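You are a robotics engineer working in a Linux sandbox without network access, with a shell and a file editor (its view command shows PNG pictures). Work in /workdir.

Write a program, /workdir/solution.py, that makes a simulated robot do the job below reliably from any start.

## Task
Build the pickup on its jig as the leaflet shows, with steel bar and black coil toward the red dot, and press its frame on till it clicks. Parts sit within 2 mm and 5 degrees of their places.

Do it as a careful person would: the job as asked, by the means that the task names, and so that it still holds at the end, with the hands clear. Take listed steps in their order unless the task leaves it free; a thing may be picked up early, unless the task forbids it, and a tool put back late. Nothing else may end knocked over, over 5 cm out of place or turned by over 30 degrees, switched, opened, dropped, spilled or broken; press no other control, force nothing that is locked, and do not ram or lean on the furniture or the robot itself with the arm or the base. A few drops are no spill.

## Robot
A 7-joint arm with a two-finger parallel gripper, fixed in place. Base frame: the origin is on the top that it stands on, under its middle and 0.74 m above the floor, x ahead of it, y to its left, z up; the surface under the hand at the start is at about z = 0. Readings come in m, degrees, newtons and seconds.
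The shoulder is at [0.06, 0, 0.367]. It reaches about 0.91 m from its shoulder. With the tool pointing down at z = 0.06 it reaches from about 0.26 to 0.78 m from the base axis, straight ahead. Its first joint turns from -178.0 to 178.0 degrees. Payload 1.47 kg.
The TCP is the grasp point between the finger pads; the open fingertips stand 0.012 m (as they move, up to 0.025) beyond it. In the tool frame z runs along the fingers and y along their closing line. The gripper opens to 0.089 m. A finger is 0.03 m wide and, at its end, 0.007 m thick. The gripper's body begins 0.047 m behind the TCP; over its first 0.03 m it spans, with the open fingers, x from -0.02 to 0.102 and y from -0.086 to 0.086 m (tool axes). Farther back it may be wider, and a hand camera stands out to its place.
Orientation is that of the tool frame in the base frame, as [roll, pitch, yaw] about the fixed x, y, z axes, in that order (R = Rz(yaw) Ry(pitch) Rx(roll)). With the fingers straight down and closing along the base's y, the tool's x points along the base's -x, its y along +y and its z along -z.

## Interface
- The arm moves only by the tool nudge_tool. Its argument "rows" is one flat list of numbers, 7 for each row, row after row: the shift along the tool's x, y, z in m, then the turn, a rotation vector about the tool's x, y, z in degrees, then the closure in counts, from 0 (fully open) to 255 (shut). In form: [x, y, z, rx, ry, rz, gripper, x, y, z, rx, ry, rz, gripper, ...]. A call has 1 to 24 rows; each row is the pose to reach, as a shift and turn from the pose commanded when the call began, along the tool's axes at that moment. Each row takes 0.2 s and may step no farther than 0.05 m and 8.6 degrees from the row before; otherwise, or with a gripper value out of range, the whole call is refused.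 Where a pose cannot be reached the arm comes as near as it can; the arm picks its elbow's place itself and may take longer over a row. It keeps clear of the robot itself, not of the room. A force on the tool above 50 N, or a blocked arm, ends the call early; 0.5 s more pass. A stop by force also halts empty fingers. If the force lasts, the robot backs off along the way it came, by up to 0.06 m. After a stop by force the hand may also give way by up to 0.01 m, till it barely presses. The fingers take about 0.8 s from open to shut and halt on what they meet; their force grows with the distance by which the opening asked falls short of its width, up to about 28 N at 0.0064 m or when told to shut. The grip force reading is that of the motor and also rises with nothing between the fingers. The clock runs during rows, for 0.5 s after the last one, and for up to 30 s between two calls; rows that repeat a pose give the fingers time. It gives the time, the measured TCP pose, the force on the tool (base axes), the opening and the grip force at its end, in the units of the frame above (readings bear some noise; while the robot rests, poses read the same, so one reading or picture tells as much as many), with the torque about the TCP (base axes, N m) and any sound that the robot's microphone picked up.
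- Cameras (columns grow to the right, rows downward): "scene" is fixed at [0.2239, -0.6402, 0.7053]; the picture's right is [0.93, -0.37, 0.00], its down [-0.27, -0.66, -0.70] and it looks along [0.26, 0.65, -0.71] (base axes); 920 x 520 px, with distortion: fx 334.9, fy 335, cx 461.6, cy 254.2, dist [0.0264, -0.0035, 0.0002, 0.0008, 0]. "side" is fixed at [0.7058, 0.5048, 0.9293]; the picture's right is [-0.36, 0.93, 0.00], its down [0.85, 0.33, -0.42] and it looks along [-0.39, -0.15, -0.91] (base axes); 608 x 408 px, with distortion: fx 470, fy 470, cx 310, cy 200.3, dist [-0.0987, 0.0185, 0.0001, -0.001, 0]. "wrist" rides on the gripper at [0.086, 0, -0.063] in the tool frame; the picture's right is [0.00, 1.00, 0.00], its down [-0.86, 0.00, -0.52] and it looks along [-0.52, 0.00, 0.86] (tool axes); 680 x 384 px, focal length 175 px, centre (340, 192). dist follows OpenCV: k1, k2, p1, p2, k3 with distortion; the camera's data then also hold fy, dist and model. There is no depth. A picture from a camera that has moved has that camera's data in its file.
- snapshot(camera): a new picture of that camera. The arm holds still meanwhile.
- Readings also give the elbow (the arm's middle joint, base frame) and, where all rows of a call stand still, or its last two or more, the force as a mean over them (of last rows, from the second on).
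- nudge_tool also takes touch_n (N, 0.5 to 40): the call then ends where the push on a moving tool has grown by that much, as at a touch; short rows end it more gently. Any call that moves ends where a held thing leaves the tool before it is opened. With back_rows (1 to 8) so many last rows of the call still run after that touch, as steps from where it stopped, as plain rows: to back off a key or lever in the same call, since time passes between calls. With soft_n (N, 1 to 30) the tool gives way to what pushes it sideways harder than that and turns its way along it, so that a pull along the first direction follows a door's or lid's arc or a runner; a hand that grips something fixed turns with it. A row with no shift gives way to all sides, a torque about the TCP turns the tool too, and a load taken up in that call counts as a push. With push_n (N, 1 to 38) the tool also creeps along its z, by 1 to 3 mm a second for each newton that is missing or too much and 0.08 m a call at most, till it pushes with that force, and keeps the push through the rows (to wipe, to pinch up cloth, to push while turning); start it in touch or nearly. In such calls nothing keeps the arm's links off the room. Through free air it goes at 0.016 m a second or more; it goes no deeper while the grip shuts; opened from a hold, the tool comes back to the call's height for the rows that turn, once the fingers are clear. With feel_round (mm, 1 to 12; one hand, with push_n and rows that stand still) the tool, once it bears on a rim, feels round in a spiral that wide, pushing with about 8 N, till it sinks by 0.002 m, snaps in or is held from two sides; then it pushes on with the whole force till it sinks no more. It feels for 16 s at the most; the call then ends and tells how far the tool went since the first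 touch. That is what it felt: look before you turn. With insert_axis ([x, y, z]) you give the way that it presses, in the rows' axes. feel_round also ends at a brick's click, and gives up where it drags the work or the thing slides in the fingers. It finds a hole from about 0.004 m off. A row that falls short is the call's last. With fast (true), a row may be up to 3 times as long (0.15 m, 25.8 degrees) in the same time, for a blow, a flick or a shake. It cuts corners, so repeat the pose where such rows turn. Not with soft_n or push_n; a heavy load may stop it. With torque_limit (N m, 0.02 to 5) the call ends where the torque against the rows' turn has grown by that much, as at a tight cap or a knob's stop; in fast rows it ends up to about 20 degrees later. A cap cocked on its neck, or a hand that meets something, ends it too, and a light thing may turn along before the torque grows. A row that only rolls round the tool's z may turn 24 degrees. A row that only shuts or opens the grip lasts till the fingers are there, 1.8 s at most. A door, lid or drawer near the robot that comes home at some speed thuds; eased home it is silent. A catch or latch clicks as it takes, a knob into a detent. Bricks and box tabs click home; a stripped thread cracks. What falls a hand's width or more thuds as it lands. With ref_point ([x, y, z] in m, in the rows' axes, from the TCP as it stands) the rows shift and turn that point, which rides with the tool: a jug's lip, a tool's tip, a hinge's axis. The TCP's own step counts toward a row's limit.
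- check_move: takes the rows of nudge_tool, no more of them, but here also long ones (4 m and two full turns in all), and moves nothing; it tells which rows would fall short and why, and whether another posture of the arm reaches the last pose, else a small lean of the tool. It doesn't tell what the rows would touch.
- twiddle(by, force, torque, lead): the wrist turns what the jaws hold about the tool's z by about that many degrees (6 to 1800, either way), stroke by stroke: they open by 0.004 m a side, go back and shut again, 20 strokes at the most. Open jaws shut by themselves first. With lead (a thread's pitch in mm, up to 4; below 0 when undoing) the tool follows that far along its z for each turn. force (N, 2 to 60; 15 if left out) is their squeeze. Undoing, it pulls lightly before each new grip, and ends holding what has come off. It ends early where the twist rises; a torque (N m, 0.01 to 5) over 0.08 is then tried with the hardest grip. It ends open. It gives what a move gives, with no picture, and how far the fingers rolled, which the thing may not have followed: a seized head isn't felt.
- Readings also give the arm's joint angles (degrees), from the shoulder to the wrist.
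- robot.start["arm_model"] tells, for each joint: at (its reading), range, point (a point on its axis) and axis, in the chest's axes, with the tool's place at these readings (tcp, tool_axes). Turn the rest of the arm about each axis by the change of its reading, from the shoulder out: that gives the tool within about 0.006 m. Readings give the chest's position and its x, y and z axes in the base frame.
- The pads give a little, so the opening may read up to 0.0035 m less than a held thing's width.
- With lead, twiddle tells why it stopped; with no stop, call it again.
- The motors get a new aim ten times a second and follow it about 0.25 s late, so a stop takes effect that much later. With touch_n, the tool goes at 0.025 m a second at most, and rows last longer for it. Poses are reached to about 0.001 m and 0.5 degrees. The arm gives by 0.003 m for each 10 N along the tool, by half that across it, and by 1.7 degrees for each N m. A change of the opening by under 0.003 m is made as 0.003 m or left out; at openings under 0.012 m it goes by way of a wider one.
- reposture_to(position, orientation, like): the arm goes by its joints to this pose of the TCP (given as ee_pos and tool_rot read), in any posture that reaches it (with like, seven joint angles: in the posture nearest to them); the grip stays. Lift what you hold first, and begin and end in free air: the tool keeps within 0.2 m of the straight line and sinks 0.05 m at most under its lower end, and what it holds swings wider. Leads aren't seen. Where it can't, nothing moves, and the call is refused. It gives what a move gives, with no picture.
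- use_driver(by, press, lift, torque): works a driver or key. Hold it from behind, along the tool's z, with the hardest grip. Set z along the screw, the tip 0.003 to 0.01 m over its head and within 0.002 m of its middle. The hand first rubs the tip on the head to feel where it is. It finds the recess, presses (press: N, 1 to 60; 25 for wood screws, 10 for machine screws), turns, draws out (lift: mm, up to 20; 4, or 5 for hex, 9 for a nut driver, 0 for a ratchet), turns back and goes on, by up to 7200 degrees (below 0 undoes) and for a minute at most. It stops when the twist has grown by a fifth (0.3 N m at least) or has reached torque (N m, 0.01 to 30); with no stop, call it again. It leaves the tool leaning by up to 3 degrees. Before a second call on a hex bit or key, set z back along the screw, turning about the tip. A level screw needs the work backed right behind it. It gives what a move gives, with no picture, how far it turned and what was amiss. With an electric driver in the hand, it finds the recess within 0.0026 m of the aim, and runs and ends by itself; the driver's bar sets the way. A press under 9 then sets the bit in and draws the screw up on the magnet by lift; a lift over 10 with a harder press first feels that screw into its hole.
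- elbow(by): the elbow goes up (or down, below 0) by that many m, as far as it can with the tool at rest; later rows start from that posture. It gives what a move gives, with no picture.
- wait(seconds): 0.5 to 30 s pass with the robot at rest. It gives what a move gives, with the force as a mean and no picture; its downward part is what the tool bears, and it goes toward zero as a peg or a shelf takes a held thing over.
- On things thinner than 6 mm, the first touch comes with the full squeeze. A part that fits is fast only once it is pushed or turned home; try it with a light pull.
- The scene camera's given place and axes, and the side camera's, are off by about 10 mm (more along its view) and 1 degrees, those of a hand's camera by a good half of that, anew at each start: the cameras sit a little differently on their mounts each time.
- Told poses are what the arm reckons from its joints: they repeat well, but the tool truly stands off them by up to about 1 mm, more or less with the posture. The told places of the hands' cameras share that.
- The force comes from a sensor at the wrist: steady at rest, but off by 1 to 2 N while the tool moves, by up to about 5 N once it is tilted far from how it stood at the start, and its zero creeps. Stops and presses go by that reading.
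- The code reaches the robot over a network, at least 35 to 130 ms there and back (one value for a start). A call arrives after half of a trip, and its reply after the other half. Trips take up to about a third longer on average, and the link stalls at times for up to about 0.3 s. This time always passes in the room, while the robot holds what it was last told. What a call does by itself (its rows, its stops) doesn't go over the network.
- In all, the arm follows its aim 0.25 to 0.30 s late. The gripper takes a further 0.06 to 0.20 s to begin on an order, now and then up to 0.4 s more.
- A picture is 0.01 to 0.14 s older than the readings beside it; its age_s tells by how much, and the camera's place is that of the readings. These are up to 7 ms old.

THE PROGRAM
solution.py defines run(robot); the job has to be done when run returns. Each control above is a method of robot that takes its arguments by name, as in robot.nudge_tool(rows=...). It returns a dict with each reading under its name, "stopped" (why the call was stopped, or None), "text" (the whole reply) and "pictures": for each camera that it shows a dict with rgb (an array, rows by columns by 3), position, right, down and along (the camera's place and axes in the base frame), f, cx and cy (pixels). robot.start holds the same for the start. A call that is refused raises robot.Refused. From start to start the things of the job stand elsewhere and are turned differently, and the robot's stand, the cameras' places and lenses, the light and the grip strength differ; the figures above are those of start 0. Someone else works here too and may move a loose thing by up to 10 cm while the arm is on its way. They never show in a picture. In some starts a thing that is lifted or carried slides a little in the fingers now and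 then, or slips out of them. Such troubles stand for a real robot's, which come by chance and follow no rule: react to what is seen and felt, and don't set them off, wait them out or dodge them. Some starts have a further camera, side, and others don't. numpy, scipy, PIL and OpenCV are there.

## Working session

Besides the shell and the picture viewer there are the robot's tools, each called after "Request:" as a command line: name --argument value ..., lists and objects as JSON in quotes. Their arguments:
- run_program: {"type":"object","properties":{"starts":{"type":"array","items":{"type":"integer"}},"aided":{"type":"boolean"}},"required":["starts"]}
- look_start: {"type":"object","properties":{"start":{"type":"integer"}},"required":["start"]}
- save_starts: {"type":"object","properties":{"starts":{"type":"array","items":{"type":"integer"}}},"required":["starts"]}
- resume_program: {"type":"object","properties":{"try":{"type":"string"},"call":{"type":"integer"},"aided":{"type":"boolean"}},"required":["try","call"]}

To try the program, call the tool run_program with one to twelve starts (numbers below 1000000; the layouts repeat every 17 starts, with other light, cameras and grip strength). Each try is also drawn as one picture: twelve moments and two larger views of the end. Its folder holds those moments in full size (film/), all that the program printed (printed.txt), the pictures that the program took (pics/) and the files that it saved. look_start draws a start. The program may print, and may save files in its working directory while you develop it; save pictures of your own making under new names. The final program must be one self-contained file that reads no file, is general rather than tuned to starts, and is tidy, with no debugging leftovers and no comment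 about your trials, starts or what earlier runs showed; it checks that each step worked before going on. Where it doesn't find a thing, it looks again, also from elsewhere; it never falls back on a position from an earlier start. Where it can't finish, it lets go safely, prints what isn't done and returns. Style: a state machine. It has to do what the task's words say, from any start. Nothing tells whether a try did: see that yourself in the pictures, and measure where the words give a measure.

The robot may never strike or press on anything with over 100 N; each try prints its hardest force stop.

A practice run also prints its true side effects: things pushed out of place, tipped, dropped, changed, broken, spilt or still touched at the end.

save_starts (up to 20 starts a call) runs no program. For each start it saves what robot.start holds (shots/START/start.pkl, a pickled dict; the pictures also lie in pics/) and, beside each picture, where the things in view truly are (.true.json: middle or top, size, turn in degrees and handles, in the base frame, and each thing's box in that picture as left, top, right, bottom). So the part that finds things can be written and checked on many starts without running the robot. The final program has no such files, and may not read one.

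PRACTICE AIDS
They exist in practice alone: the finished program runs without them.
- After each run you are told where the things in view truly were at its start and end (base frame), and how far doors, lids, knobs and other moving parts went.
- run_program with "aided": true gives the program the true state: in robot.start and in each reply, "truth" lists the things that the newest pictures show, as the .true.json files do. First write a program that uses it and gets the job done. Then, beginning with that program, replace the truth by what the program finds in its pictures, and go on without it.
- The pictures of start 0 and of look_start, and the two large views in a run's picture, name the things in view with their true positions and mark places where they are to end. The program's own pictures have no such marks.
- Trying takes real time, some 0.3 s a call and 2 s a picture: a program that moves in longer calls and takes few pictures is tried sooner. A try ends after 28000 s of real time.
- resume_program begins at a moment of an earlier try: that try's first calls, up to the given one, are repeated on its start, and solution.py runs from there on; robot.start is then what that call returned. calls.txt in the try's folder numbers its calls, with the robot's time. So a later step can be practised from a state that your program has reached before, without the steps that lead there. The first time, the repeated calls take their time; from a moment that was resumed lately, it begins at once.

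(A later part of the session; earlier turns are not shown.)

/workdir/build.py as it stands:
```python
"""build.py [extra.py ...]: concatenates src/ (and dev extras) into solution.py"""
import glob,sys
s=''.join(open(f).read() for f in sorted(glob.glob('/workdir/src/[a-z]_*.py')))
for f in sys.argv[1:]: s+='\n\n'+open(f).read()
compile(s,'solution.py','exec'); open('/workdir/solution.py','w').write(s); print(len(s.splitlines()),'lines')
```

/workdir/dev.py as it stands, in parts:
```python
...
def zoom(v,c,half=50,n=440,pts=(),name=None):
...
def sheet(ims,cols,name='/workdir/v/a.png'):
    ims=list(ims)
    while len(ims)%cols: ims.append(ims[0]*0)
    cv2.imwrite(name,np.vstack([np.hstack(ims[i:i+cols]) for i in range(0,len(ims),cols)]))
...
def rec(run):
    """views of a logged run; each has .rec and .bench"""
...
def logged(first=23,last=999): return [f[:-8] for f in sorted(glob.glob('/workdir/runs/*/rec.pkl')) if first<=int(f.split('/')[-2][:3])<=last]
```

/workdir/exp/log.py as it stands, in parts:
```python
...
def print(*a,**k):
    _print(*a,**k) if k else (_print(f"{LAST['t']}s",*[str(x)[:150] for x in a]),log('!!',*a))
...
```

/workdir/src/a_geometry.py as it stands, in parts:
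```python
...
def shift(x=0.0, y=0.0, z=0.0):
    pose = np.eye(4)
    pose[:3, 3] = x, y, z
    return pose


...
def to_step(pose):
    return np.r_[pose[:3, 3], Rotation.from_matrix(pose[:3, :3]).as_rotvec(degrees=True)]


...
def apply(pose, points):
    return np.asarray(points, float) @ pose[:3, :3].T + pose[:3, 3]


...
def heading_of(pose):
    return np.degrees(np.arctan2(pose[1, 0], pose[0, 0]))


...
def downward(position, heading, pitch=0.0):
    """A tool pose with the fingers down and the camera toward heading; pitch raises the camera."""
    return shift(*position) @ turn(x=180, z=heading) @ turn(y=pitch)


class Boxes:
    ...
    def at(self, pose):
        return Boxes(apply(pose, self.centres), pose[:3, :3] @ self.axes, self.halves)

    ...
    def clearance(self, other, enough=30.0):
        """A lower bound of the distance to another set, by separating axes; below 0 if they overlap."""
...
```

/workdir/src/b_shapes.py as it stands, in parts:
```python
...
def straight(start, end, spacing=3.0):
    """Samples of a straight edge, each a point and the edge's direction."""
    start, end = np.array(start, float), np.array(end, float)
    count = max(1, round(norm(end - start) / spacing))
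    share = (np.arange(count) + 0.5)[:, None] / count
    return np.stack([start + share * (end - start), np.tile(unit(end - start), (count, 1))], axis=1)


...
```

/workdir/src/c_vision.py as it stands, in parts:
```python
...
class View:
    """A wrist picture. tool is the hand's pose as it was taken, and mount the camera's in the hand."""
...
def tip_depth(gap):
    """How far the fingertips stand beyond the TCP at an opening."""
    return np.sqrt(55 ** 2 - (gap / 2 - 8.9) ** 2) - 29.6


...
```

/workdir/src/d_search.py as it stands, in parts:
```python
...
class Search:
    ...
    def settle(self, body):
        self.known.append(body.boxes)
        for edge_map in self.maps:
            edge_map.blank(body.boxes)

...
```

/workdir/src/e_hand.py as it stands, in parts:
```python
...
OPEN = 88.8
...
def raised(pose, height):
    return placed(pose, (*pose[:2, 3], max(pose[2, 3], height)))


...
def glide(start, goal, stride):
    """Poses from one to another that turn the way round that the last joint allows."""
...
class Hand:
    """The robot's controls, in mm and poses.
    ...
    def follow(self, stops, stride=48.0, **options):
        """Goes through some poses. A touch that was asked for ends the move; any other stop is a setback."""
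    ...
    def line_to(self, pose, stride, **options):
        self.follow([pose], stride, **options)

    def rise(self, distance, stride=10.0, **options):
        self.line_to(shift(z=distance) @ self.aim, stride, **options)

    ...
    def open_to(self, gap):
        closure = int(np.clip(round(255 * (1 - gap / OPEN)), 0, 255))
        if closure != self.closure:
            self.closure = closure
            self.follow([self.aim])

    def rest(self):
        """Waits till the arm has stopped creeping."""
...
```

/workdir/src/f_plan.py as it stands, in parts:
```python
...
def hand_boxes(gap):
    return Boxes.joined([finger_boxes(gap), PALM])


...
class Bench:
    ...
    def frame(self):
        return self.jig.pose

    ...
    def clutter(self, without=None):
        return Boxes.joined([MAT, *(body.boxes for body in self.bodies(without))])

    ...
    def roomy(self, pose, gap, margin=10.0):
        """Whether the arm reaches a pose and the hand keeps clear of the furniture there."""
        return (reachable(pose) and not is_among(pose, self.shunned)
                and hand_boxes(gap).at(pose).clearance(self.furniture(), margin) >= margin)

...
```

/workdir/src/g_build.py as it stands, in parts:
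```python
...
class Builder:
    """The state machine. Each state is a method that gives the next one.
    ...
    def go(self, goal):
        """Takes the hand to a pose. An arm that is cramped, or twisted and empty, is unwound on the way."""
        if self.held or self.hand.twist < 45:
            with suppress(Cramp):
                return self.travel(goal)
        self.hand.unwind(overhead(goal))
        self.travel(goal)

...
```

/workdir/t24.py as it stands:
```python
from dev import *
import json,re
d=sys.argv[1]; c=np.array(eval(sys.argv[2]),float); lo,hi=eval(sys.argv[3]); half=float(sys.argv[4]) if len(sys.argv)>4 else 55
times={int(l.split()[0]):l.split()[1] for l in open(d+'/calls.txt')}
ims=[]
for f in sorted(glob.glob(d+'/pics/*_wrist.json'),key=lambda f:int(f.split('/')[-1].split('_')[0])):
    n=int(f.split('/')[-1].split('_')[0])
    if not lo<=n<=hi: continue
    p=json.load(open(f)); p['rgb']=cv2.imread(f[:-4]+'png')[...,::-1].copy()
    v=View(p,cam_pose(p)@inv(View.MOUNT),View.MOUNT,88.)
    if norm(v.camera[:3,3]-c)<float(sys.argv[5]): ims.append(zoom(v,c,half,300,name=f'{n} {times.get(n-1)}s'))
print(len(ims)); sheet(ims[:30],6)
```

View /workdir/v/a.png

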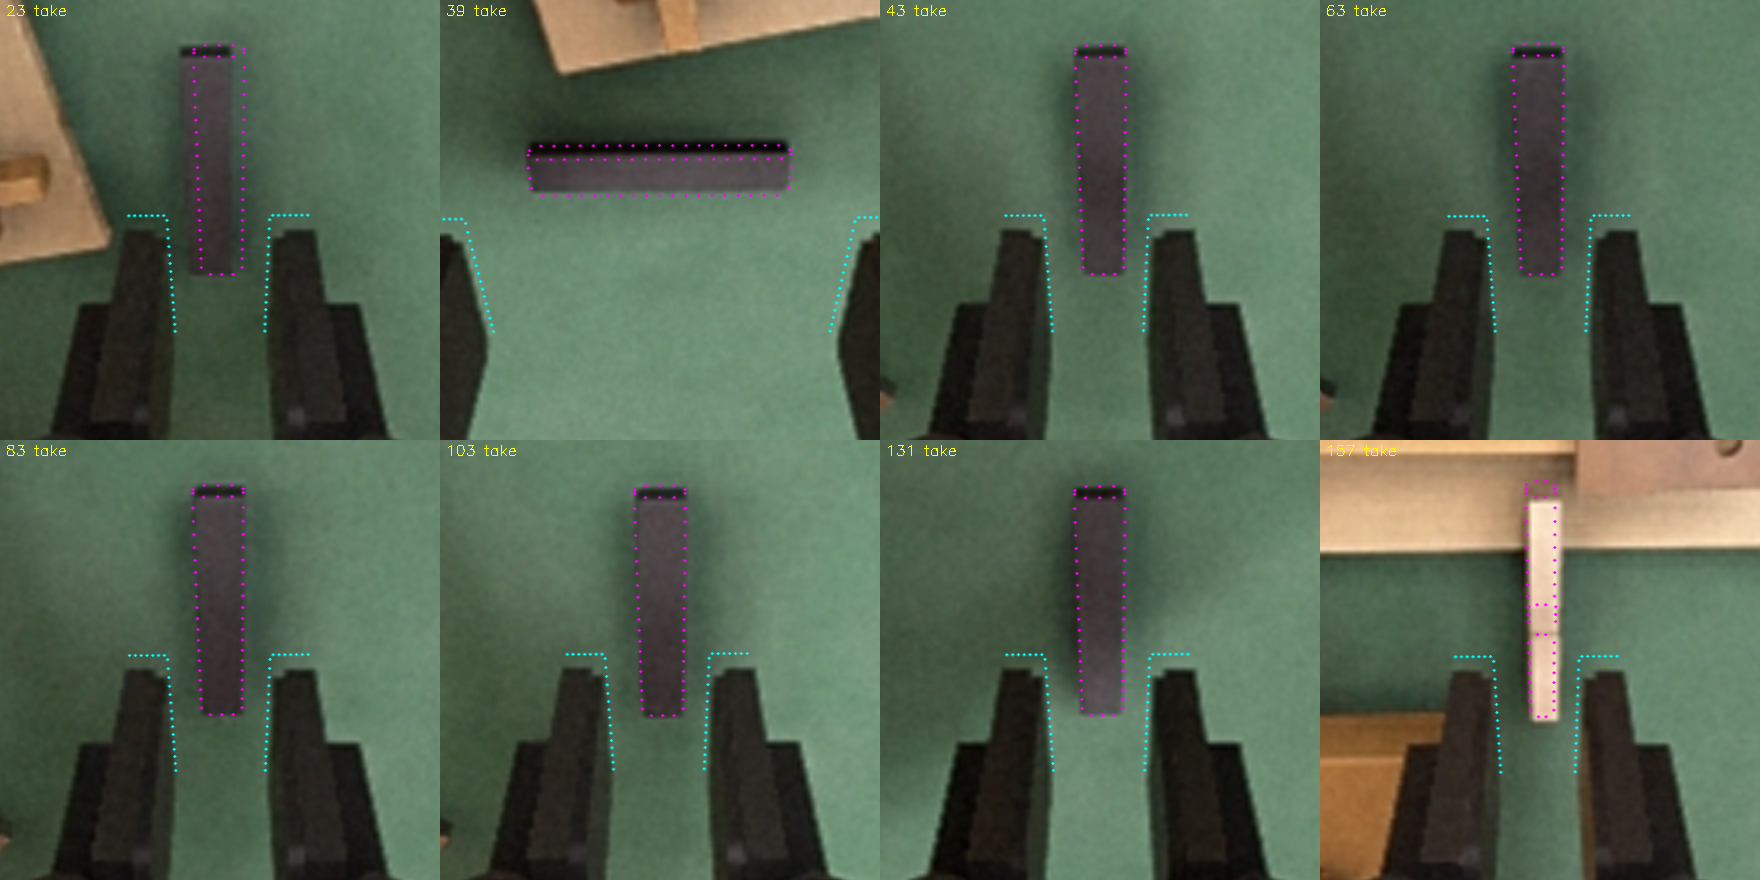

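```bash
cd /workdir && export OMP_NUM_THREADS=1 && python3 - <<'E'
from dev import *
ims=[]
for d in logged(42,44):
    V=rec(d)
    v=next((v for v in V if v.rec['state']=='take' and 16<v.gap<20),None)
    if v is None: continue
    tip=tip_depth(v.gap); g=v.gap/2
    tips=np.concatenate([straight((-15,s*g,tip),(15,s*g,tip),2)[:,0] for s in (-1,1)]+[straight((15,s*g,tip),(15,s*(g+7),tip),1)[:,0] for s in (-1,1)])
    ims.append(zoom(v,apply(v.tool,(10,0,tip)),22,330,[apply(v.tool,tips)],name=d[-8:]))
    print(d[-8:],to_step(inv(View.MOUNT)@v.mount),(v.mount[:3,3]-View.MOUNT[:3,3]))
sheet(ims,5)
E
cat > exp/touch.py <<'E'
np.set_printoptions(precision=2,suppress=True,linewidth=170)
def run(robot):
    hand=Hand(robot); hand.closure=int(255*(1-hand.gap/OPEN)); hand.rest()
    print('at',hand.pose[:3,3],hand.gap)
    p=hand.pose[:3,3].copy()
    for (x,y,gap,z0) in ((p[0],p[1]-30,0,0),(p[0],p[1]-30,18,0),(p[0],p[1]-30,58,0),(600,-100,0,0),(350,-80,0,0),(510,97,0,20)):
        hand.open_to(gap)
        hand.follow(glide(hand.aim,raised(hand.aim,90),30))
        hand.follow(glide(hand.aim,downward((x,y,90),0),30))
        hand.settle(downward((x,y,z0+tip_depth(gap)+8),0))
        hand.rise(-14,stride=1,touch_n=2); hand.rest()
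        a=hand.pose[2,3]-tip_depth(hand.gap)-z0; f=hand.force[2]
        hand.rise(-1.5,stride=1); hand.rest()
        print((x,y,gap),'tips at',round(a,2),round(f,1),'then',round(hand.pose[2,3]-tip_depth(hand.gap)-z0,2),round(hand.force[2],1))
        hand.rise(20)
E
python3 build.py exp/touch.py
```

```text
start119 [ 7.44  7.72 -4.77  0.13  0.09 -0.56] [-4.14  7.44 -8.07]
start120 [-5.45 -0.03 -4.32 -0.24  0.57 -0.32] [ 2.26 -5.45 -3.68]
start121 [-2.81  1.03 -5.14  0.04  0.95  0.02] [ 1.77 -2.81 -4.93]
start122 [-2.45  1.3  -1.94 -0.11 -0.01  0.12] [-0.11 -2.45 -2.34]
start123 [ 2.38  2.48 -1.86  0.38 -0.26 -0.21] [-1.15  2.38 -2.88]
start124 [  0.92   0.48 -15.04  -0.46   0.32   0.82] [  7.37   0.92 -13.12]
start125 [ 1.27  5.86 -6.12  0.33 -0.82 -0.01] [-1.85  1.27 -8.27]
start126 [-3.12 -2.76 -3.68  0.47 -0.03  0.29] [ 4.26 -3.12 -1.72]
start127 [ 2.54 -3.76 -6.93  0.4  -0.28 -0.82] [ 6.8   2.54 -3.98]
start128 [-3.24 -7.03  0.78 -0.62 -0.17 -0.43] [ 5.61 -3.24  4.31]
start129 [ 1.27  4.3  -2.7   0.24  0.65  0.35] [-2.28  1.27 -4.54]
start130 [-2.83  4.67  4.96 -0.03  0.33 -0.18] [-6.56 -2.83  1.83]
start138 [ 1.7   1.17 -6.07 -0.41 -0.14  0.27] [ 2.14  1.7  -5.8 ]
1964 lines
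```

View /workdir/v/a.png

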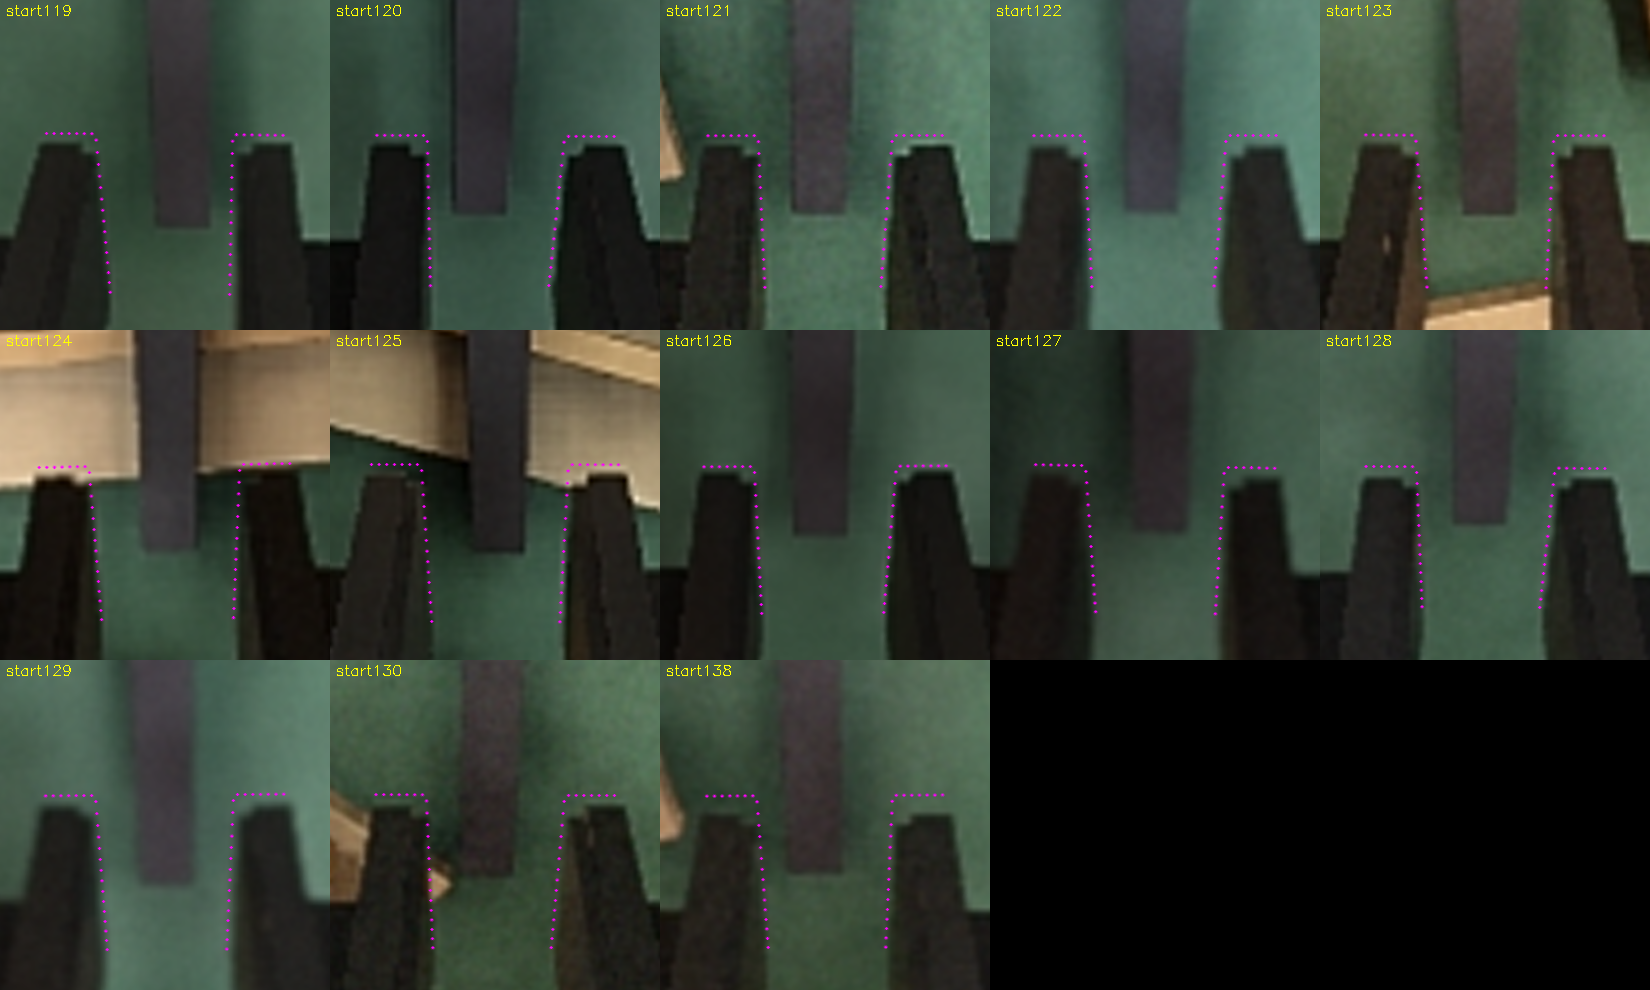

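Request:
resume_program --try "044_start138" --call 252

```text
start 138: the program ran to its end; ended at 469 s after 84 calls; force stops 0; side effects: none; picture: runs/045_start138/film.png
truly, at the start (base frame, m): brass baseplate middle [0.495, -0.053, 0.014], turned -2.0 degrees; bar magnet middle [0.585, -0.055, 0.003], turned -11.0 degrees; steel keeper bar middle [0.414, 0.022, 0.003], turned -130.0 degrees; maple spacer middle [0.718, 0.074, 0.003], turned -86.0 degrees; black coil middle [0.58, 0.151, 0.018], turned 104.0 degrees; cream coil middle [0.324, 0.263, 0.006], turned 2.0 degrees; walnut face plate middle [0.62, 0.007, 0.018], turned 0.0 degrees; nickel pickup frame middle [0.316, 0.147, 0.025], turned 119.0 degrees; leaflet middle [0.496, 0.397, 0.133], turned -2.0 degrees
truly, at the end (base frame, m): brass baseplate middle [0.45, 0.097, 0.039], turned 0.0 degrees; bar magnet middle [0.477, -0.064, 0.003], turned 0.0 degrees; steel keeper bar middle [0.414, 0.022, 0.003], turned -130.0 degrees; maple spacer middle [0.718, 0.074, 0.003], turned -86.0 degrees; black coil middle [0.58, 0.151, 0.018], turned 104.0 degrees; cream coil middle [0.324, 0.263, 0.006], turned 2.0 degrees; walnut face plate middle [0.62, 0.007, 0.018], turned 0.0 degrees; nickel pickup frame middle [0.316, 0.147, 0.025], turned 119.0 degrees; leaflet middle [0.496, 0.397, 0.133], turned -2.0 degrees; copper wire spool middle [0.84, 0.384, 0.052], turned 0.0 degrees
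at [475.1 -63.8  63.5] 18.0
(np.float64(475.1), np.float64(-93.8), 0) tips at -1.78 0.5 then -1.88 3.1
(np.float64(475.1), np.float64(-93.8), 18) tips at -1.5 0.7 then -1.6 3.0
(np.float64(475.1), np.float64(-93.8), 58) tips at 4.18 0.3 then 4.08 3.8
(600, -100, 0) tips at -2.68 0.6 then -2.68 2.9
(350, -80, 0) tips at -1.08 0.0 then -1.08 3.3
(510, 97, 0) tips at -1.88 0.4 then -1.88 2.9
```

```bash
cd /workdir
cat > exp/touch2.py <<'E'
np.set_printoptions(precision=2,suppress=True,linewidth=170)
def run(robot):
    b=Builder(robot); s=b.look_out
    while s!=b.inspect: s=s()
    hand,bench=b.hand,b.bench
    hand.open_to(0)
    def touch(x,y,z,swing):
        tool=bench.frame@downward((x,y,z+tip_depth(0)),swing)
        if not bench.roomy(tool,0) or hand_boxes(0).at(shift(z=8)@tool).clearance(bench.clutter(),7)<(7 if z==0 else 3): return None
        b.go(shift(z=12)@tool); hand.rest()
        hand.line_to(shift(z=-6)@tool,stride=1,touch_n=2); hand.rest()
        r=(x,y,swing,int(norm(tool[:2,3])),round(float(hand.pose[2,3]-tool[2,3]),1))
        hand.rise(25)
        return r
    out=[touch(-62,0,20,-90),touch(62,0,20,-90),touch(0,0,32,0)]
    for c in ((-100,-130),(0,-170),(100,-200),(260,-100),(260,60),(50,100),(-70,100)):
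        for d in ((0,0),(0,-30),(-25,0),(20,20),(0,30)):
            r=touch(c[0]+d[0],c[1]+d[1],0,[0,-90,90][len(out)%3])
            if r: out.append(r); break
    print('T',round(heading_of(bench.frame)),np.round(bench.frame[:2,3]),*out)
E
python3 build.py exp/touch2.py
```

```text
1969 lines
```

Request:
run_program --starts '[119,120,122,123,124,126,128,130,131,132,138,142]' --aided true

```text
start 119: the program ran to its end; ended at 175 s after 103 calls; force stops 0; side effects: none; picture: runs/046_start119/film.png
truly, at the start (base frame, m): brass baseplate middle [0.409, 0.29, 0.014], turned 100.0 degrees; bar magnet middle [0.497, 0.4, 0.003], turned -156.0 degrees; steel keeper bar middle [0.144, 0.376, 0.009], turned -47.0 degrees; maple spacer middle [0.218, 0.592, 0.003], turned 49.0 degrees; black coil middle [0.356, 0.641, 0.021], turned -63.0 degrees; cream coil middle [0.151, 0.489, 0.006], turned -72.0 degrees; walnut face plate middle [0.504, 0.514, 0.018], turned 45.0 degrees; nickel pickup frame middle [0.233, 0.324, 0.028], turned 45.0 degrees; copper wire spool middle [-0.187, 0.356, 0.22], turned 45.0 degrees; copper wire spool middle [-0.157, 0.369, 0.052], turned 45.0 degrees; copper wire spool middle [-0.261, 0.282, 0.052], turned 45.0 degrees; leaflet middle [0.118, 0.67, 0.133], turned 46.0 degrees; copper wire spool middle [-0.305, 0.221, 0.052], turned 45.0 degrees
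truly, at the end (base frame, m): brass baseplate middle [0.409, 0.29, 0.014], turned 100.0 degrees; bar magnet middle [0.497, 0.4, 0.003], turned -156.0 degrees; steel keeper bar middle [0.144, 0.376, 0.009], turned -47.0 degrees; maple spacer middle [0.218, 0.592, 0.003], turned 49.0 degrees; black coil middle [0.356, 0.641, 0.021], turned -63.0 degrees; cream coil middle [0.151, 0.489, 0.006], turned -72.0 degrees; walnut face plate middle [0.504, 0.514, 0.018], turned 45.0 degrees; nickel pickup frame middle [0.233, 0.324, 0.028], turned 45.0 degrees; leaflet middle [0.118, 0.67, 0.133], turned 46.0 degrees; copper wire spool middle [-0.157, 0.369, 0.052], turned 45.0 degrees; copper wire spool middle [-0.187, 0.356, 0.22], turned 45.0 degrees
T 45 [320. 457.] (-62, 0, -90, 497, -0.1) (62, 0, -90, 619, -0.3) (0, 0, 0, 558, -0.1) (-100, -160, 0, 454, -0.4) (0, -170, -90, 554, -0.3) (100, -230, 90, 663, 0.0) (50, 100, 0, 631, -0.2) (-70, 100, -90, 518, -0.3)

start 120: the program ran to its end; ended at 176 s after 109 calls; force stops 0; side effects: none; picture: runs/046_start120/film.png
truly, at the start (base frame, m): brass baseplate middle [0.262, -0.056, 0.014], turned -145.0 degrees; bar magnet middle [0.254, 0.126, 0.003], turned -100.0 degrees; steel keeper bar middle [0.31, 0.163, 0.003], turned -179.0 degrees; maple spacer middle [0.549, 0.181, 0.018], turned 130.0 degrees; black coil middle [0.59, 0.026, 0.007], turned 109.0 degrees; cream coil middle [0.366, -0.003, 0.006], turned 110.0 degrees; walnut face plate middle [0.52, 0.007, 0.018], turned 0.0 degrees; nickel pickup frame middle [0.191, 0.175, 0.028], turned -55.0 degrees
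truly, at the end (base frame, m): brass baseplate middle [0.262, -0.056, 0.014], turned -145.0 degrees; bar magnet middle [0.254, 0.126, 0.003], turned -100.0 degrees; steel keeper bar middle [0.31, 0.163, 0.003], turned -179.0 degrees; maple spacer middle [0.549, 0.181, 0.018], turned 130.0 degrees; black coil middle [0.59, 0.026, 0.007], turned 109.0 degrees; cream coil middle [0.43, -0.053, 0.006], turned 110.0 degrees; walnut face plate middle [0.52, 0.007, 0.018], turned 0.0 degrees; nickel pickup frame middle [0.191, 0.175, 0.028], turned -55.0 degrees; leaflet middle [0.3, 0.367, 0.133], turned -7.0 degrees; copper wire spool middle [0.74, 0.384, 0.052], turned 0.0 degrees
T 0 [350.  97.] (-62, 0, -90, 303, -0.3) (62, 0, -90, 423, -0.2) (0, 0, 0, 363, -0.2) (0, -170, 0, 357, -0.1) (100, -200, -90, 461, -0.2) (260, -130, 90, 611, -0.4) (260, 60, 0, 629, -0.2) (50, 100, -90, 445, -0.2)

start 122: the program ran to its end; ended at 200 s after 119 calls; force stops 0; side effects: none; picture: runs/046_start122/film.png
truly, at the start (base frame, m): brass baseplate middle [0.466, -0.089, 0.014], turned 49.0 degrees; bar magnet middle [0.538, -0.009, 0.003], turned 174.0 degrees; steel keeper bar middle [0.433, 0.223, 0.003], turned 154.0 degrees; maple spacer middle [0.675, -0.044, 0.003], turned -89.0 degrees; black coil middle [0.698, 0.05, 0.007], turned 139.0 degrees; cream coil middle [0.585, 0.243, 0.006], turned -19.0 degrees; walnut face plate middle [0.62, 0.007, 0.018], turned 0.0 degrees; nickel pickup frame middle [0.323, -0.078, 0.012], turned -122.0 degrees
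truly, at the end (base frame, m): brass baseplate middle [0.466, -0.089, 0.014], turned 49.0 degrees; bar magnet middle [0.538, -0.009, 0.003], turned 174.0 degrees; steel keeper bar middle [0.507, 0.215, 0.003], turned 156.0 degrees; maple spacer middle [0.675, -0.044, 0.003], turned -89.0 degrees; black coil middle [0.698, 0.05, 0.007], turned 139.0 degrees; cream coil middle [0.585, 0.243, 0.006], turned -19.0 degrees; walnut face plate middle [0.62, 0.007, 0.018], turned 0.0 degrees; nickel pickup frame middle [0.323, -0.078, 0.012], turned -122.0 degrees; leaflet middle [0.431, 0.4, 0.133], turned -2.0 degrees; copper wire spool middle [0.05, 0.372, 0.052], turned 0.0 degrees; copper wire spool middle [0.02, 0.384, 0.22], turned 0.0 degrees
T 0 [450.  97.] (-62, 0, -90, 400, 0.0) (62, 0, -90, 521, -0.1) (0, 0, 0, 460, -0.3) (-80, -110, 0, 370, -0.2) (100, -200, -90, 559, -0.2) (260, -100, 90, 710, -0.2) (260, 60, 0, 727, -0.2) (50, 100, -90, 537, -0.3) (-70, 100, 90, 428, -0.2)

start 123: the program ran to its end; ended at 183 s after 113 calls; force stops 0; side effects: none; picture: runs/046_start123/film.png
truly, at the start (base frame, m): brass baseplate middle [0.432, 0.214, 0.014], turned 159.0 degrees; bar magnet middle [0.333, 0.176, 0.003], turned 164.0 degrees; steel keeper bar middle [0.236, 0.084, 0.01], turned 82.0 degrees; maple spacer middle [0.659, 0.087, 0.003], turned 64.0 degrees; black coil middle [0.334, -0.047, 0.007], turned 114.0 degrees; cream coil middle [0.241, 0.003, 0.018], turned -58.0 degrees; walnut face plate middle [0.57, 0.007, 0.018], turned 0.0 degrees; nickel pickup frame middle [0.462, -0.037, 0.012], turned 109.0 degrees
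truly, at the end (base frame, m): brass baseplate middle [0.432, 0.214, 0.014], turned 159.0 degrees; bar magnet middle [0.333, 0.176, 0.003], turned 164.0 degrees; steel keeper bar middle [0.236, 0.084, 0.01], turned 82.0 degrees; maple spacer middle [0.659, 0.087, 0.003], turned 64.0 degrees; black coil middle [0.334, -0.047, 0.007], turned 114.0 degrees; cream coil middle [0.241, 0.003, 0.018], turned -58.0 degrees; walnut face plate middle [0.57, 0.007, 0.018], turned 0.0 degrees; nickel pickup frame middle [0.462, -0.037, 0.012], turned 109.0 degrees; copper wire spool middle [0.79, 0.384, 0.052], turned 0.0 degrees; leaflet middle [0.386, 0.384, 0.133], turned -4.0 degrees; copper wire spool middle [0.9, 0.372, 0.22], turned 0.0 degrees; copper wire spool middle [0.96, 0.372, 0.052], turned 0.0 degrees
T 0 [400.  97.] (-62, 0, -90, 351, -0.2) (62, 0, -90, 472, -0.3) (0, 0, 0, 411, -0.5) (-100, -160, 0, 306, -0.1) (0, -170, -90, 406, -0.3) (100, -200, 90, 510, -0.2) (260, -100, 0, 660, -0.3) (260, 60, -90, 678, -0.2)

start 124: the program ran to its end; ended at 179 s after 111 calls; force stops 0; side effects: none; picture: runs/046_start124/film.png
truly, at the start (base frame, m): brass baseplate middle [0.229, -0.092, 0.02], turned 112.0 degrees; bar magnet middle [0.299, -0.008, 0.015], turned -50.0 degrees; steel keeper bar middle [0.437, -0.226, 0.009], turned 13.0 degrees; maple spacer middle [0.574, -0.133, 0.003], turned 151.0 degrees; black coil middle [0.267, -0.244, 0.007], turned -80.0 degrees; cream coil middle [0.183, -0.213, 0.006], turned 117.0 degrees; walnut face plate middle [0.408, -0.327, 0.018], turned -45.0 degrees; nickel pickup frame middle [0.4, -0.006, 0.012], turned -23.0 degrees; leaflet middle [0.602, 0.049, 0.133], turned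 -46.0 degrees
truly, at the end (base frame, m): brass baseplate middle [0.229, -0.092, 0.02], turned 112.0 degrees; bar magnet middle [0.299, -0.008, 0.015], turned -50.0 degrees; steel keeper bar middle [0.437, -0.226, 0.009], turned 13.0 degrees; maple spacer middle [0.574, -0.133, 0.003], turned 151.0 degrees; black coil middle [0.267, -0.244, 0.007], turned -80.0 degrees; cream coil middle [0.183, -0.213, 0.006], turned 117.0 degrees; walnut face plate middle [0.408, -0.327, 0.018], turned -45.0 degrees; nickel pickup frame middle [0.4, -0.006, 0.012], turned -23.0 degrees; leaflet middle [0.602, 0.049, 0.133], turned -46.0 degrees; copper wire spool middle [0.83, -0.217, 0.052], turned -45.0 degrees
T -45 [ 351. -144.] (-62, 0, -90, 323, -0.1) (62, 0, -90, 437, -0.2) (0, 0, 0, 379, -0.4) (0, -170, 0, 350, -0.2) (100, -200, -90, 453, -0.2) (260, -100, 90, 611, -0.3) (260, 60, 0, 644, -0.4) (50, 100, -90, 470, -0.2)

start 126: the program ran to its end; ended at 176 s after 108 calls; force stops 0; side effects: none; picture: runs/046_start126/film.png
truly, at the start (base frame, m): brass baseplate middle [0.362, -0.114, 0.014], turned -172.0 degrees; bar magnet middle [0.607, 0.008, 0.003], turned 89.0 degrees; steel keeper bar middle [0.511, 0.236, 0.003], turned 10.0 degrees; maple spacer middle [0.747, 0.154, 0.003], turned 127.0 degrees; black coil middle [0.609, 0.199, 0.01], turned 92.0 degrees; cream coil middle [0.402, 0.192, 0.009], turned 172.0 degrees; walnut face plate middle [0.67, 0.007, 0.018], turned 0.0 degrees; nickel pickup frame middle [0.5, -0.082, 0.012], turned 155.0 degrees; leaflet middle [0.468, 0.39, 0.133], turned 2.0 degrees
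truly, at the end (base frame, m): brass baseplate middle [0.362, -0.114, 0.014], turned -172.0 degrees; bar magnet middle [0.607, 0.008, 0.003], turned 89.0 degrees; steel keeper bar middle [0.511, 0.236, 0.003], turned 10.0 degrees; maple spacer middle [0.747, 0.154, 0.003], turned 127.0 degrees; black coil middle [0.609, 0.199, 0.01], turned 92.0 degrees; cream coil middle [0.402, 0.192, 0.009], turned 172.0 degrees; walnut face plate middle [0.67, 0.007, 0.018], turned 0.0 degrees; nickel pickup frame middle [0.5, -0.082, 0.012], turned 155.0 degrees; leaflet middle [0.468, 0.39, 0.133], turned 2.0 degrees; copper wire spool middle [0.1, 0.372, 0.052], turned 0.0 degrees
T 0 [500.  98.] (-62, 0, -90, 448, 0.3) (62, 0, -90, 570, 0.7) (0, 0, 0, 509, 0.3) (-100, -160, 0, 405, 0.4) (100, -200, -90, 609, 0.5) (260, -100, 90, 760, 1.1) (50, 100, 0, 584, 0.6) (-70, 130, -90, 486, 0.3)

start 128: the program ran to its end; ended at 180 s after 108 calls; force stops 0; side effects: none; picture: runs/046_start128/film.png
truly, at the start (base frame, m): brass baseplate middle [0.262, 0.071, 0.017], turned 167.0 degrees; bar magnet middle [0.362, -0.041, 0.003], turned 159.0 degrees; steel keeper bar middle [0.261, 0.189, 0.003], turned -120.0 degrees; maple spacer middle [0.429, 0.249, 0.003], turned -110.0 degrees; black coil middle [0.344, 0.262, 0.007], turned 61.0 degrees; cream coil middle [0.346, 0.062, 0.006], turned 106.0 degrees; walnut face plate middle [0.52, 0.057, 0.018], turned 0.0 degrees; nickel pickup frame middle [0.46, -0.008, 0.012], turned -24.0 degrees; leaflet middle [0.367, 0.437, 0.133], turned 6.0 degrees
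truly, at the end (base frame, m): brass baseplate middle [0.262, 0.071, 0.017], turned 167.0 degrees; bar magnet middle [0.362, -0.041, 0.003], turned 159.0 degrees; steel keeper bar middle [0.261, 0.189, 0.003], turned -120.0 degrees; maple spacer middle [0.429, 0.249, 0.003], turned -110.0 degrees; black coil middle [0.344, 0.262, 0.007], turned 61.0 degrees; cream coil middle [0.346, 0.062, 0.006], turned 106.0 degrees; walnut face plate middle [0.52, 0.057, 0.018], turned 0.0 degrees; nickel pickup frame middle [0.46, -0.008, 0.012], turned -24.0 degrees; leaflet middle [0.367, 0.437, 0.133], turned 6.0 degrees; copper wire spool middle [0.74, 0.434, 0.052], turned 0.0 degrees
T 0 [350. 147.] (-62, 0, -90, 323, -0.3) (62, 0, -90, 437, -0.1) (0, 0, 0, 379, -0.5) (20, -150, 0, 370, -0.5) (100, -230, -90, 457, -0.3) (260, -100, 90, 612, -0.3) (260, 60, 0, 644, -0.4) (50, 100, -90, 470, -0.1)

start 130: the program ran to its end; ended at 206 s after 120 calls; force stops 0; side effects: none; picture: runs/046_start130/film.png
truly, at the start (base frame, m): brass baseplate middle [0.408, -0.11, 0.014], turned 163.0 degrees; bar magnet middle [0.585, -0.106, 0.003], turned 130.0 degrees; steel keeper bar middle [0.32, 0.21, 0.003], turned 161.0 degrees; maple spacer middle [0.705, -0.085, 0.003], turned -138.0 degrees; black coil middle [0.47, 0.137, 0.007], turned 83.0 degrees; cream coil middle [0.272, -0.137, 0.006], turned 63.0 degrees; walnut face plate middle [0.62, -0.043, 0.018], turned 0.0 degrees; nickel pickup frame middle [0.383, 0.129, 0.012], turned -167.0 degrees
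truly, at the end (base frame, m): brass baseplate middle [0.408, -0.11, 0.014], turned 163.0 degrees; bar magnet middle [0.585, -0.106, 0.003], turned 130.0 degrees; steel keeper bar middle [0.32, 0.21, 0.003], turned 161.0 degrees; maple spacer middle [0.705, -0.085, 0.003], turned -138.0 degrees; black coil middle [0.47, 0.137, 0.007], turned 83.0 degrees; cream coil middle [0.272, -0.137, 0.006], turned 63.0 degrees; walnut face plate middle [0.62, -0.043, 0.018], turned 0.0 degrees; nickel pickup frame middle [0.383, 0.129, 0.012], turned -167.0 degrees; leaflet middle [0.484, 0.355, 0.133], turned 2.0 degrees; copper wire spool middle [0.05, 0.322, 0.052], turned 0.0 degrees; copper wire spool middle [0.02, 0.334, 0.22], turned 0.0 degrees
T 0 [450.  47.] (-62, 0, -90, 390, -0.3) (62, 0, -90, 513, -0.6) (0, 0, 0, 452, -0.6) (-80, -110, 0, 375, -0.5) (20, -150, -90, 480, -0.3) (100, -200, 90, 570, -0.5) (280, -80, 0, 730, -0.6) (260, 60, -90, 717, -0.5) (50, 100, 90, 521, -0.3) (-70, 130, 0, 419, -0.5)

start 131: the program ran to its end; ended at 190 s after 115 calls; force stops 0; side effects: none; picture: runs/046_start131/film.png
truly, at the start (base frame, m): brass baseplate middle [0.404, -0.101, 0.014], turned 61.0 degrees; bar magnet middle [0.444, 0.179, 0.003], turned 71.0 degrees; steel keeper bar middle [0.245, -0.113, 0.003], turned 155.0 degrees; maple spacer middle [0.638, 0.193, 0.003], turned -18.0 degrees; black coil middle [0.62, 0.063, 0.017], turned -173.0 degrees; cream coil middle [0.507, 0.178, 0.006], turned -82.0 degrees; walnut face plate middle [0.57, -0.043, 0.018], turned 0.0 degrees; nickel pickup frame middle [0.239, 0.028, 0.028], turned 13.0 degrees
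truly, at the end (base frame, m): brass baseplate middle [0.404, -0.101, 0.014], turned 61.0 degrees; bar magnet middle [0.359, 0.142, 0.003], turned 69.0 degrees; steel keeper bar middle [0.245, -0.113, 0.003], turned 155.0 degrees; maple spacer middle [0.638, 0.193, 0.003], turned -18.0 degrees; black coil middle [0.62, 0.063, 0.017], turned -173.0 degrees; cream coil middle [0.507, 0.178, 0.006], turned -82.0 degrees; walnut face plate middle [0.57, -0.043, 0.018], turned 0.0 degrees; nickel pickup frame middle [0.239, 0.028, 0.028], turned 13.0 degrees; leaflet middle [0.435, 0.338, 0.133], turned 0.0 degrees; copper wire spool middle [0.0, 0.322, 0.052], turned 0.0 degrees; copper wire spool middle [-0.03, 0.334, 0.22], turned 0.0 degrees
T 0 [399.  46.] (-62, 0, -90, 340, -0.7) (62, 0, -90, 463, -0.6) (0, 0, 0, 402, -0.7) (-100, -160, 0, 320, -0.4) (100, -200, -90, 522, -0.7) (260, -100, 90, 661, -1.1) (260, 60, 0, 667, -0.8) (70, 120, -90, 498, -1.0) (-70, 100, 90, 360, -0.4)

start 132: the program ran to its end; ended at 208 s after 124 calls; force stops 0; side effects: none; picture: runs/046_start132/film.png
truly, at the start (base frame, m): brass baseplate middle [0.175, -0.294, 0.014], turned 100.0 degrees; bar magnet middle [0.511, -0.192, 0.003], turned 49.0 degrees; steel keeper bar middle [0.186, -0.128, 0.015], turned 9.0 degrees; maple spacer middle [0.426, -0.442, 0.009], turned 36.0 degrees; black coil middle [0.537, -0.376, 0.009], turned 32.0 degrees; cream coil middle [0.322, -0.348, 0.006], turned 117.0 degrees; walnut face plate middle [0.408, -0.398, 0.018], turned -45.0 degrees; nickel pickup frame middle [0.381, -0.045, 0.015], turned -165.0 degrees; leaflet middle [0.606, -0.044, 0.133], turned -46.0 degrees
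truly, at the end (base frame, m): brass baseplate middle [0.175, -0.294, 0.014], turned 100.0 degrees; bar magnet middle [0.511, -0.192, 0.003], turned 49.0 degrees; steel keeper bar middle [0.186, -0.128, 0.015], turned 9.0 degrees; maple spacer middle [0.426, -0.442, 0.009], turned 36.0 degrees; black coil middle [0.537, -0.376, 0.009], turned 32.0 degrees; cream coil middle [0.322, -0.348, 0.006], turned 117.0 degrees; walnut face plate middle [0.408, -0.398, 0.018], turned -45.0 degrees; nickel pickup frame middle [0.381, -0.045, 0.015], turned -165.0 degrees; leaflet middle [0.606, -0.044, 0.133], turned -46.0 degrees; copper wire spool middle [0.263, 0.263, 0.052], turned -45.0 degrees; copper wire spool middle [0.25, 0.293, 0.22], turned -45.0 degrees
T -45 [ 352. -215.] (-62, 0, -90, 352, -0.2) (62, 0, -90, 472, 0.0) (0, 0, 0, 412, -0.1) (-80, -110, 0, 320, 0.1) (0, -170, -90, 407, -0.1) (100, -200, 90, 510, 0.0) (260, -100, 0, 660, 0.0) (280, 80, -90, 703, 0.1) (50, 100, 90, 491, 0.1) (-50, 120, 0, 412, 0.0)

start 138: the program ran to its end; ended at 219 s after 123 calls; force stops 0; side effects: none; picture: runs/046_start138/film.png
truly, at the start (base frame, m): brass baseplate middle [0.495, -0.053, 0.014], turned -2.0 degrees; bar magnet middle [0.585, -0.055, 0.003], turned -11.0 degrees; steel keeper bar middle [0.414, 0.022, 0.003], turned -130.0 degrees; maple spacer middle [0.718, 0.074, 0.003], turned -86.0 degrees; black coil middle [0.58, 0.151, 0.018], turned 104.0 degrees; cream coil middle [0.324, 0.263, 0.006], turned 2.0 degrees; walnut face plate middle [0.62, 0.007, 0.018], turned 0.0 degrees; nickel pickup frame middle [0.316, 0.147, 0.025], turned 119.0 degrees; leaflet middle [0.496, 0.397, 0.133], turned -2.0 degrees
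truly, at the end (base frame, m): brass baseplate middle [0.495, -0.053, 0.014], turned -2.0 degrees; bar magnet middle [0.585, -0.055, 0.003], turned -11.0 degrees; steel keeper bar middle [0.414, 0.022, 0.003], turned -130.0 degrees; maple spacer middle [0.718, 0.074, 0.003], turned -86.0 degrees; black coil middle [0.58, 0.151, 0.018], turned 104.0 degrees; cream coil middle [0.324, 0.263, 0.006], turned 2.0 degrees; walnut face plate middle [0.62, 0.007, 0.018], turned 0.0 degrees; nickel pickup frame middle [0.316, 0.147, 0.025], turned 119.0 degrees; leaflet middle [0.496, 0.397, 0.133], turned -2.0 degrees; copper wire spool middle [0.05, 0.372, 0.052], turned 0.0 degrees; copper wire spool middle [0.02, 0.384, 0.22], turned 0.0 degrees
T 0 [449.  96.] (-62, 0, -90, 398, -1.2) (62, 0, -90, 519, -1.8) (0, 0, 0, 459, -1.7) (-100, -160, 0, 354, -1.4) (0, -200, -90, 460, -1.5) (100, -200, 90, 558, -2.2) (260, -100, 0, 708, -2.7) (260, 60, -90, 725, -2.9) (50, 100, 90, 536, -2.1) (-70, 100, 0, 426, -1.8)

start 142: the program ran to its end; ended at 190 s after 116 calls; force stops 0; side effects: none; picture: runs/046_start142/film.png
truly, at the start (base frame, m): brass baseplate middle [0.273, 0.105, 0.02], turned -170.0 degrees; bar magnet middle [0.531, 0.163, 0.014], turned 17.0 degrees; steel keeper bar middle [0.545, 0.237, 0.019], turned 74.0 degrees; maple spacer middle [0.463, 0.278, 0.003], turned -118.0 degrees; black coil middle [0.658, 0.231, 0.007], turned 161.0 degrees; cream coil middle [0.382, 0.289, 0.006], turned 72.0 degrees; walnut face plate middle [0.57, 0.107, 0.018], turned 0.0 degrees; nickel pickup frame middle [0.462, 0.044, 0.012], turned 95.0 degrees; leaflet middle [0.457, 0.455, 0.133], turned 4.0 degrees
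truly, at the end (base frame, m): brass baseplate middle [0.273, 0.105, 0.02], turned -170.0 degrees; bar magnet middle [0.531, 0.163, 0.014], turned 17.0 degrees; steel keeper bar middle [0.545, 0.237, 0.019], turned 74.0 degrees; maple spacer middle [0.463, 0.278, 0.003], turned -118.0 degrees; black coil middle [0.658, 0.231, 0.007], turned 161.0 degrees; cream coil middle [0.382, 0.289, 0.006], turned 72.0 degrees; walnut face plate middle [0.57, 0.107, 0.018], turned 0.0 degrees; nickel pickup frame middle [0.462, 0.044, 0.012], turned 95.0 degrees; copper wire spool middle [0.79, 0.484, 0.052], turned 0.0 degrees; leaflet middle [0.457, 0.455, 0.133], turned 4.0 degrees; copper wire spool middle [0.9, 0.472, 0.22], turned 0.0 degrees; copper wire spool middle [0.96, 0.472, 0.052], turned 0.0 degrees
T 0 [400. 197.] (-62, 0, -90, 390, -0.4) (62, 0, -90, 502, -0.6) (0, 0, 0, 445, -0.4) (-100, -160, 0, 302, -0.5) (0, -170, -90, 400, -0.6) (100, -230, 90, 500, -0.6) (260, -100, 0, 666, -0.5) (280, 80, -90, 734, -0.5)
```

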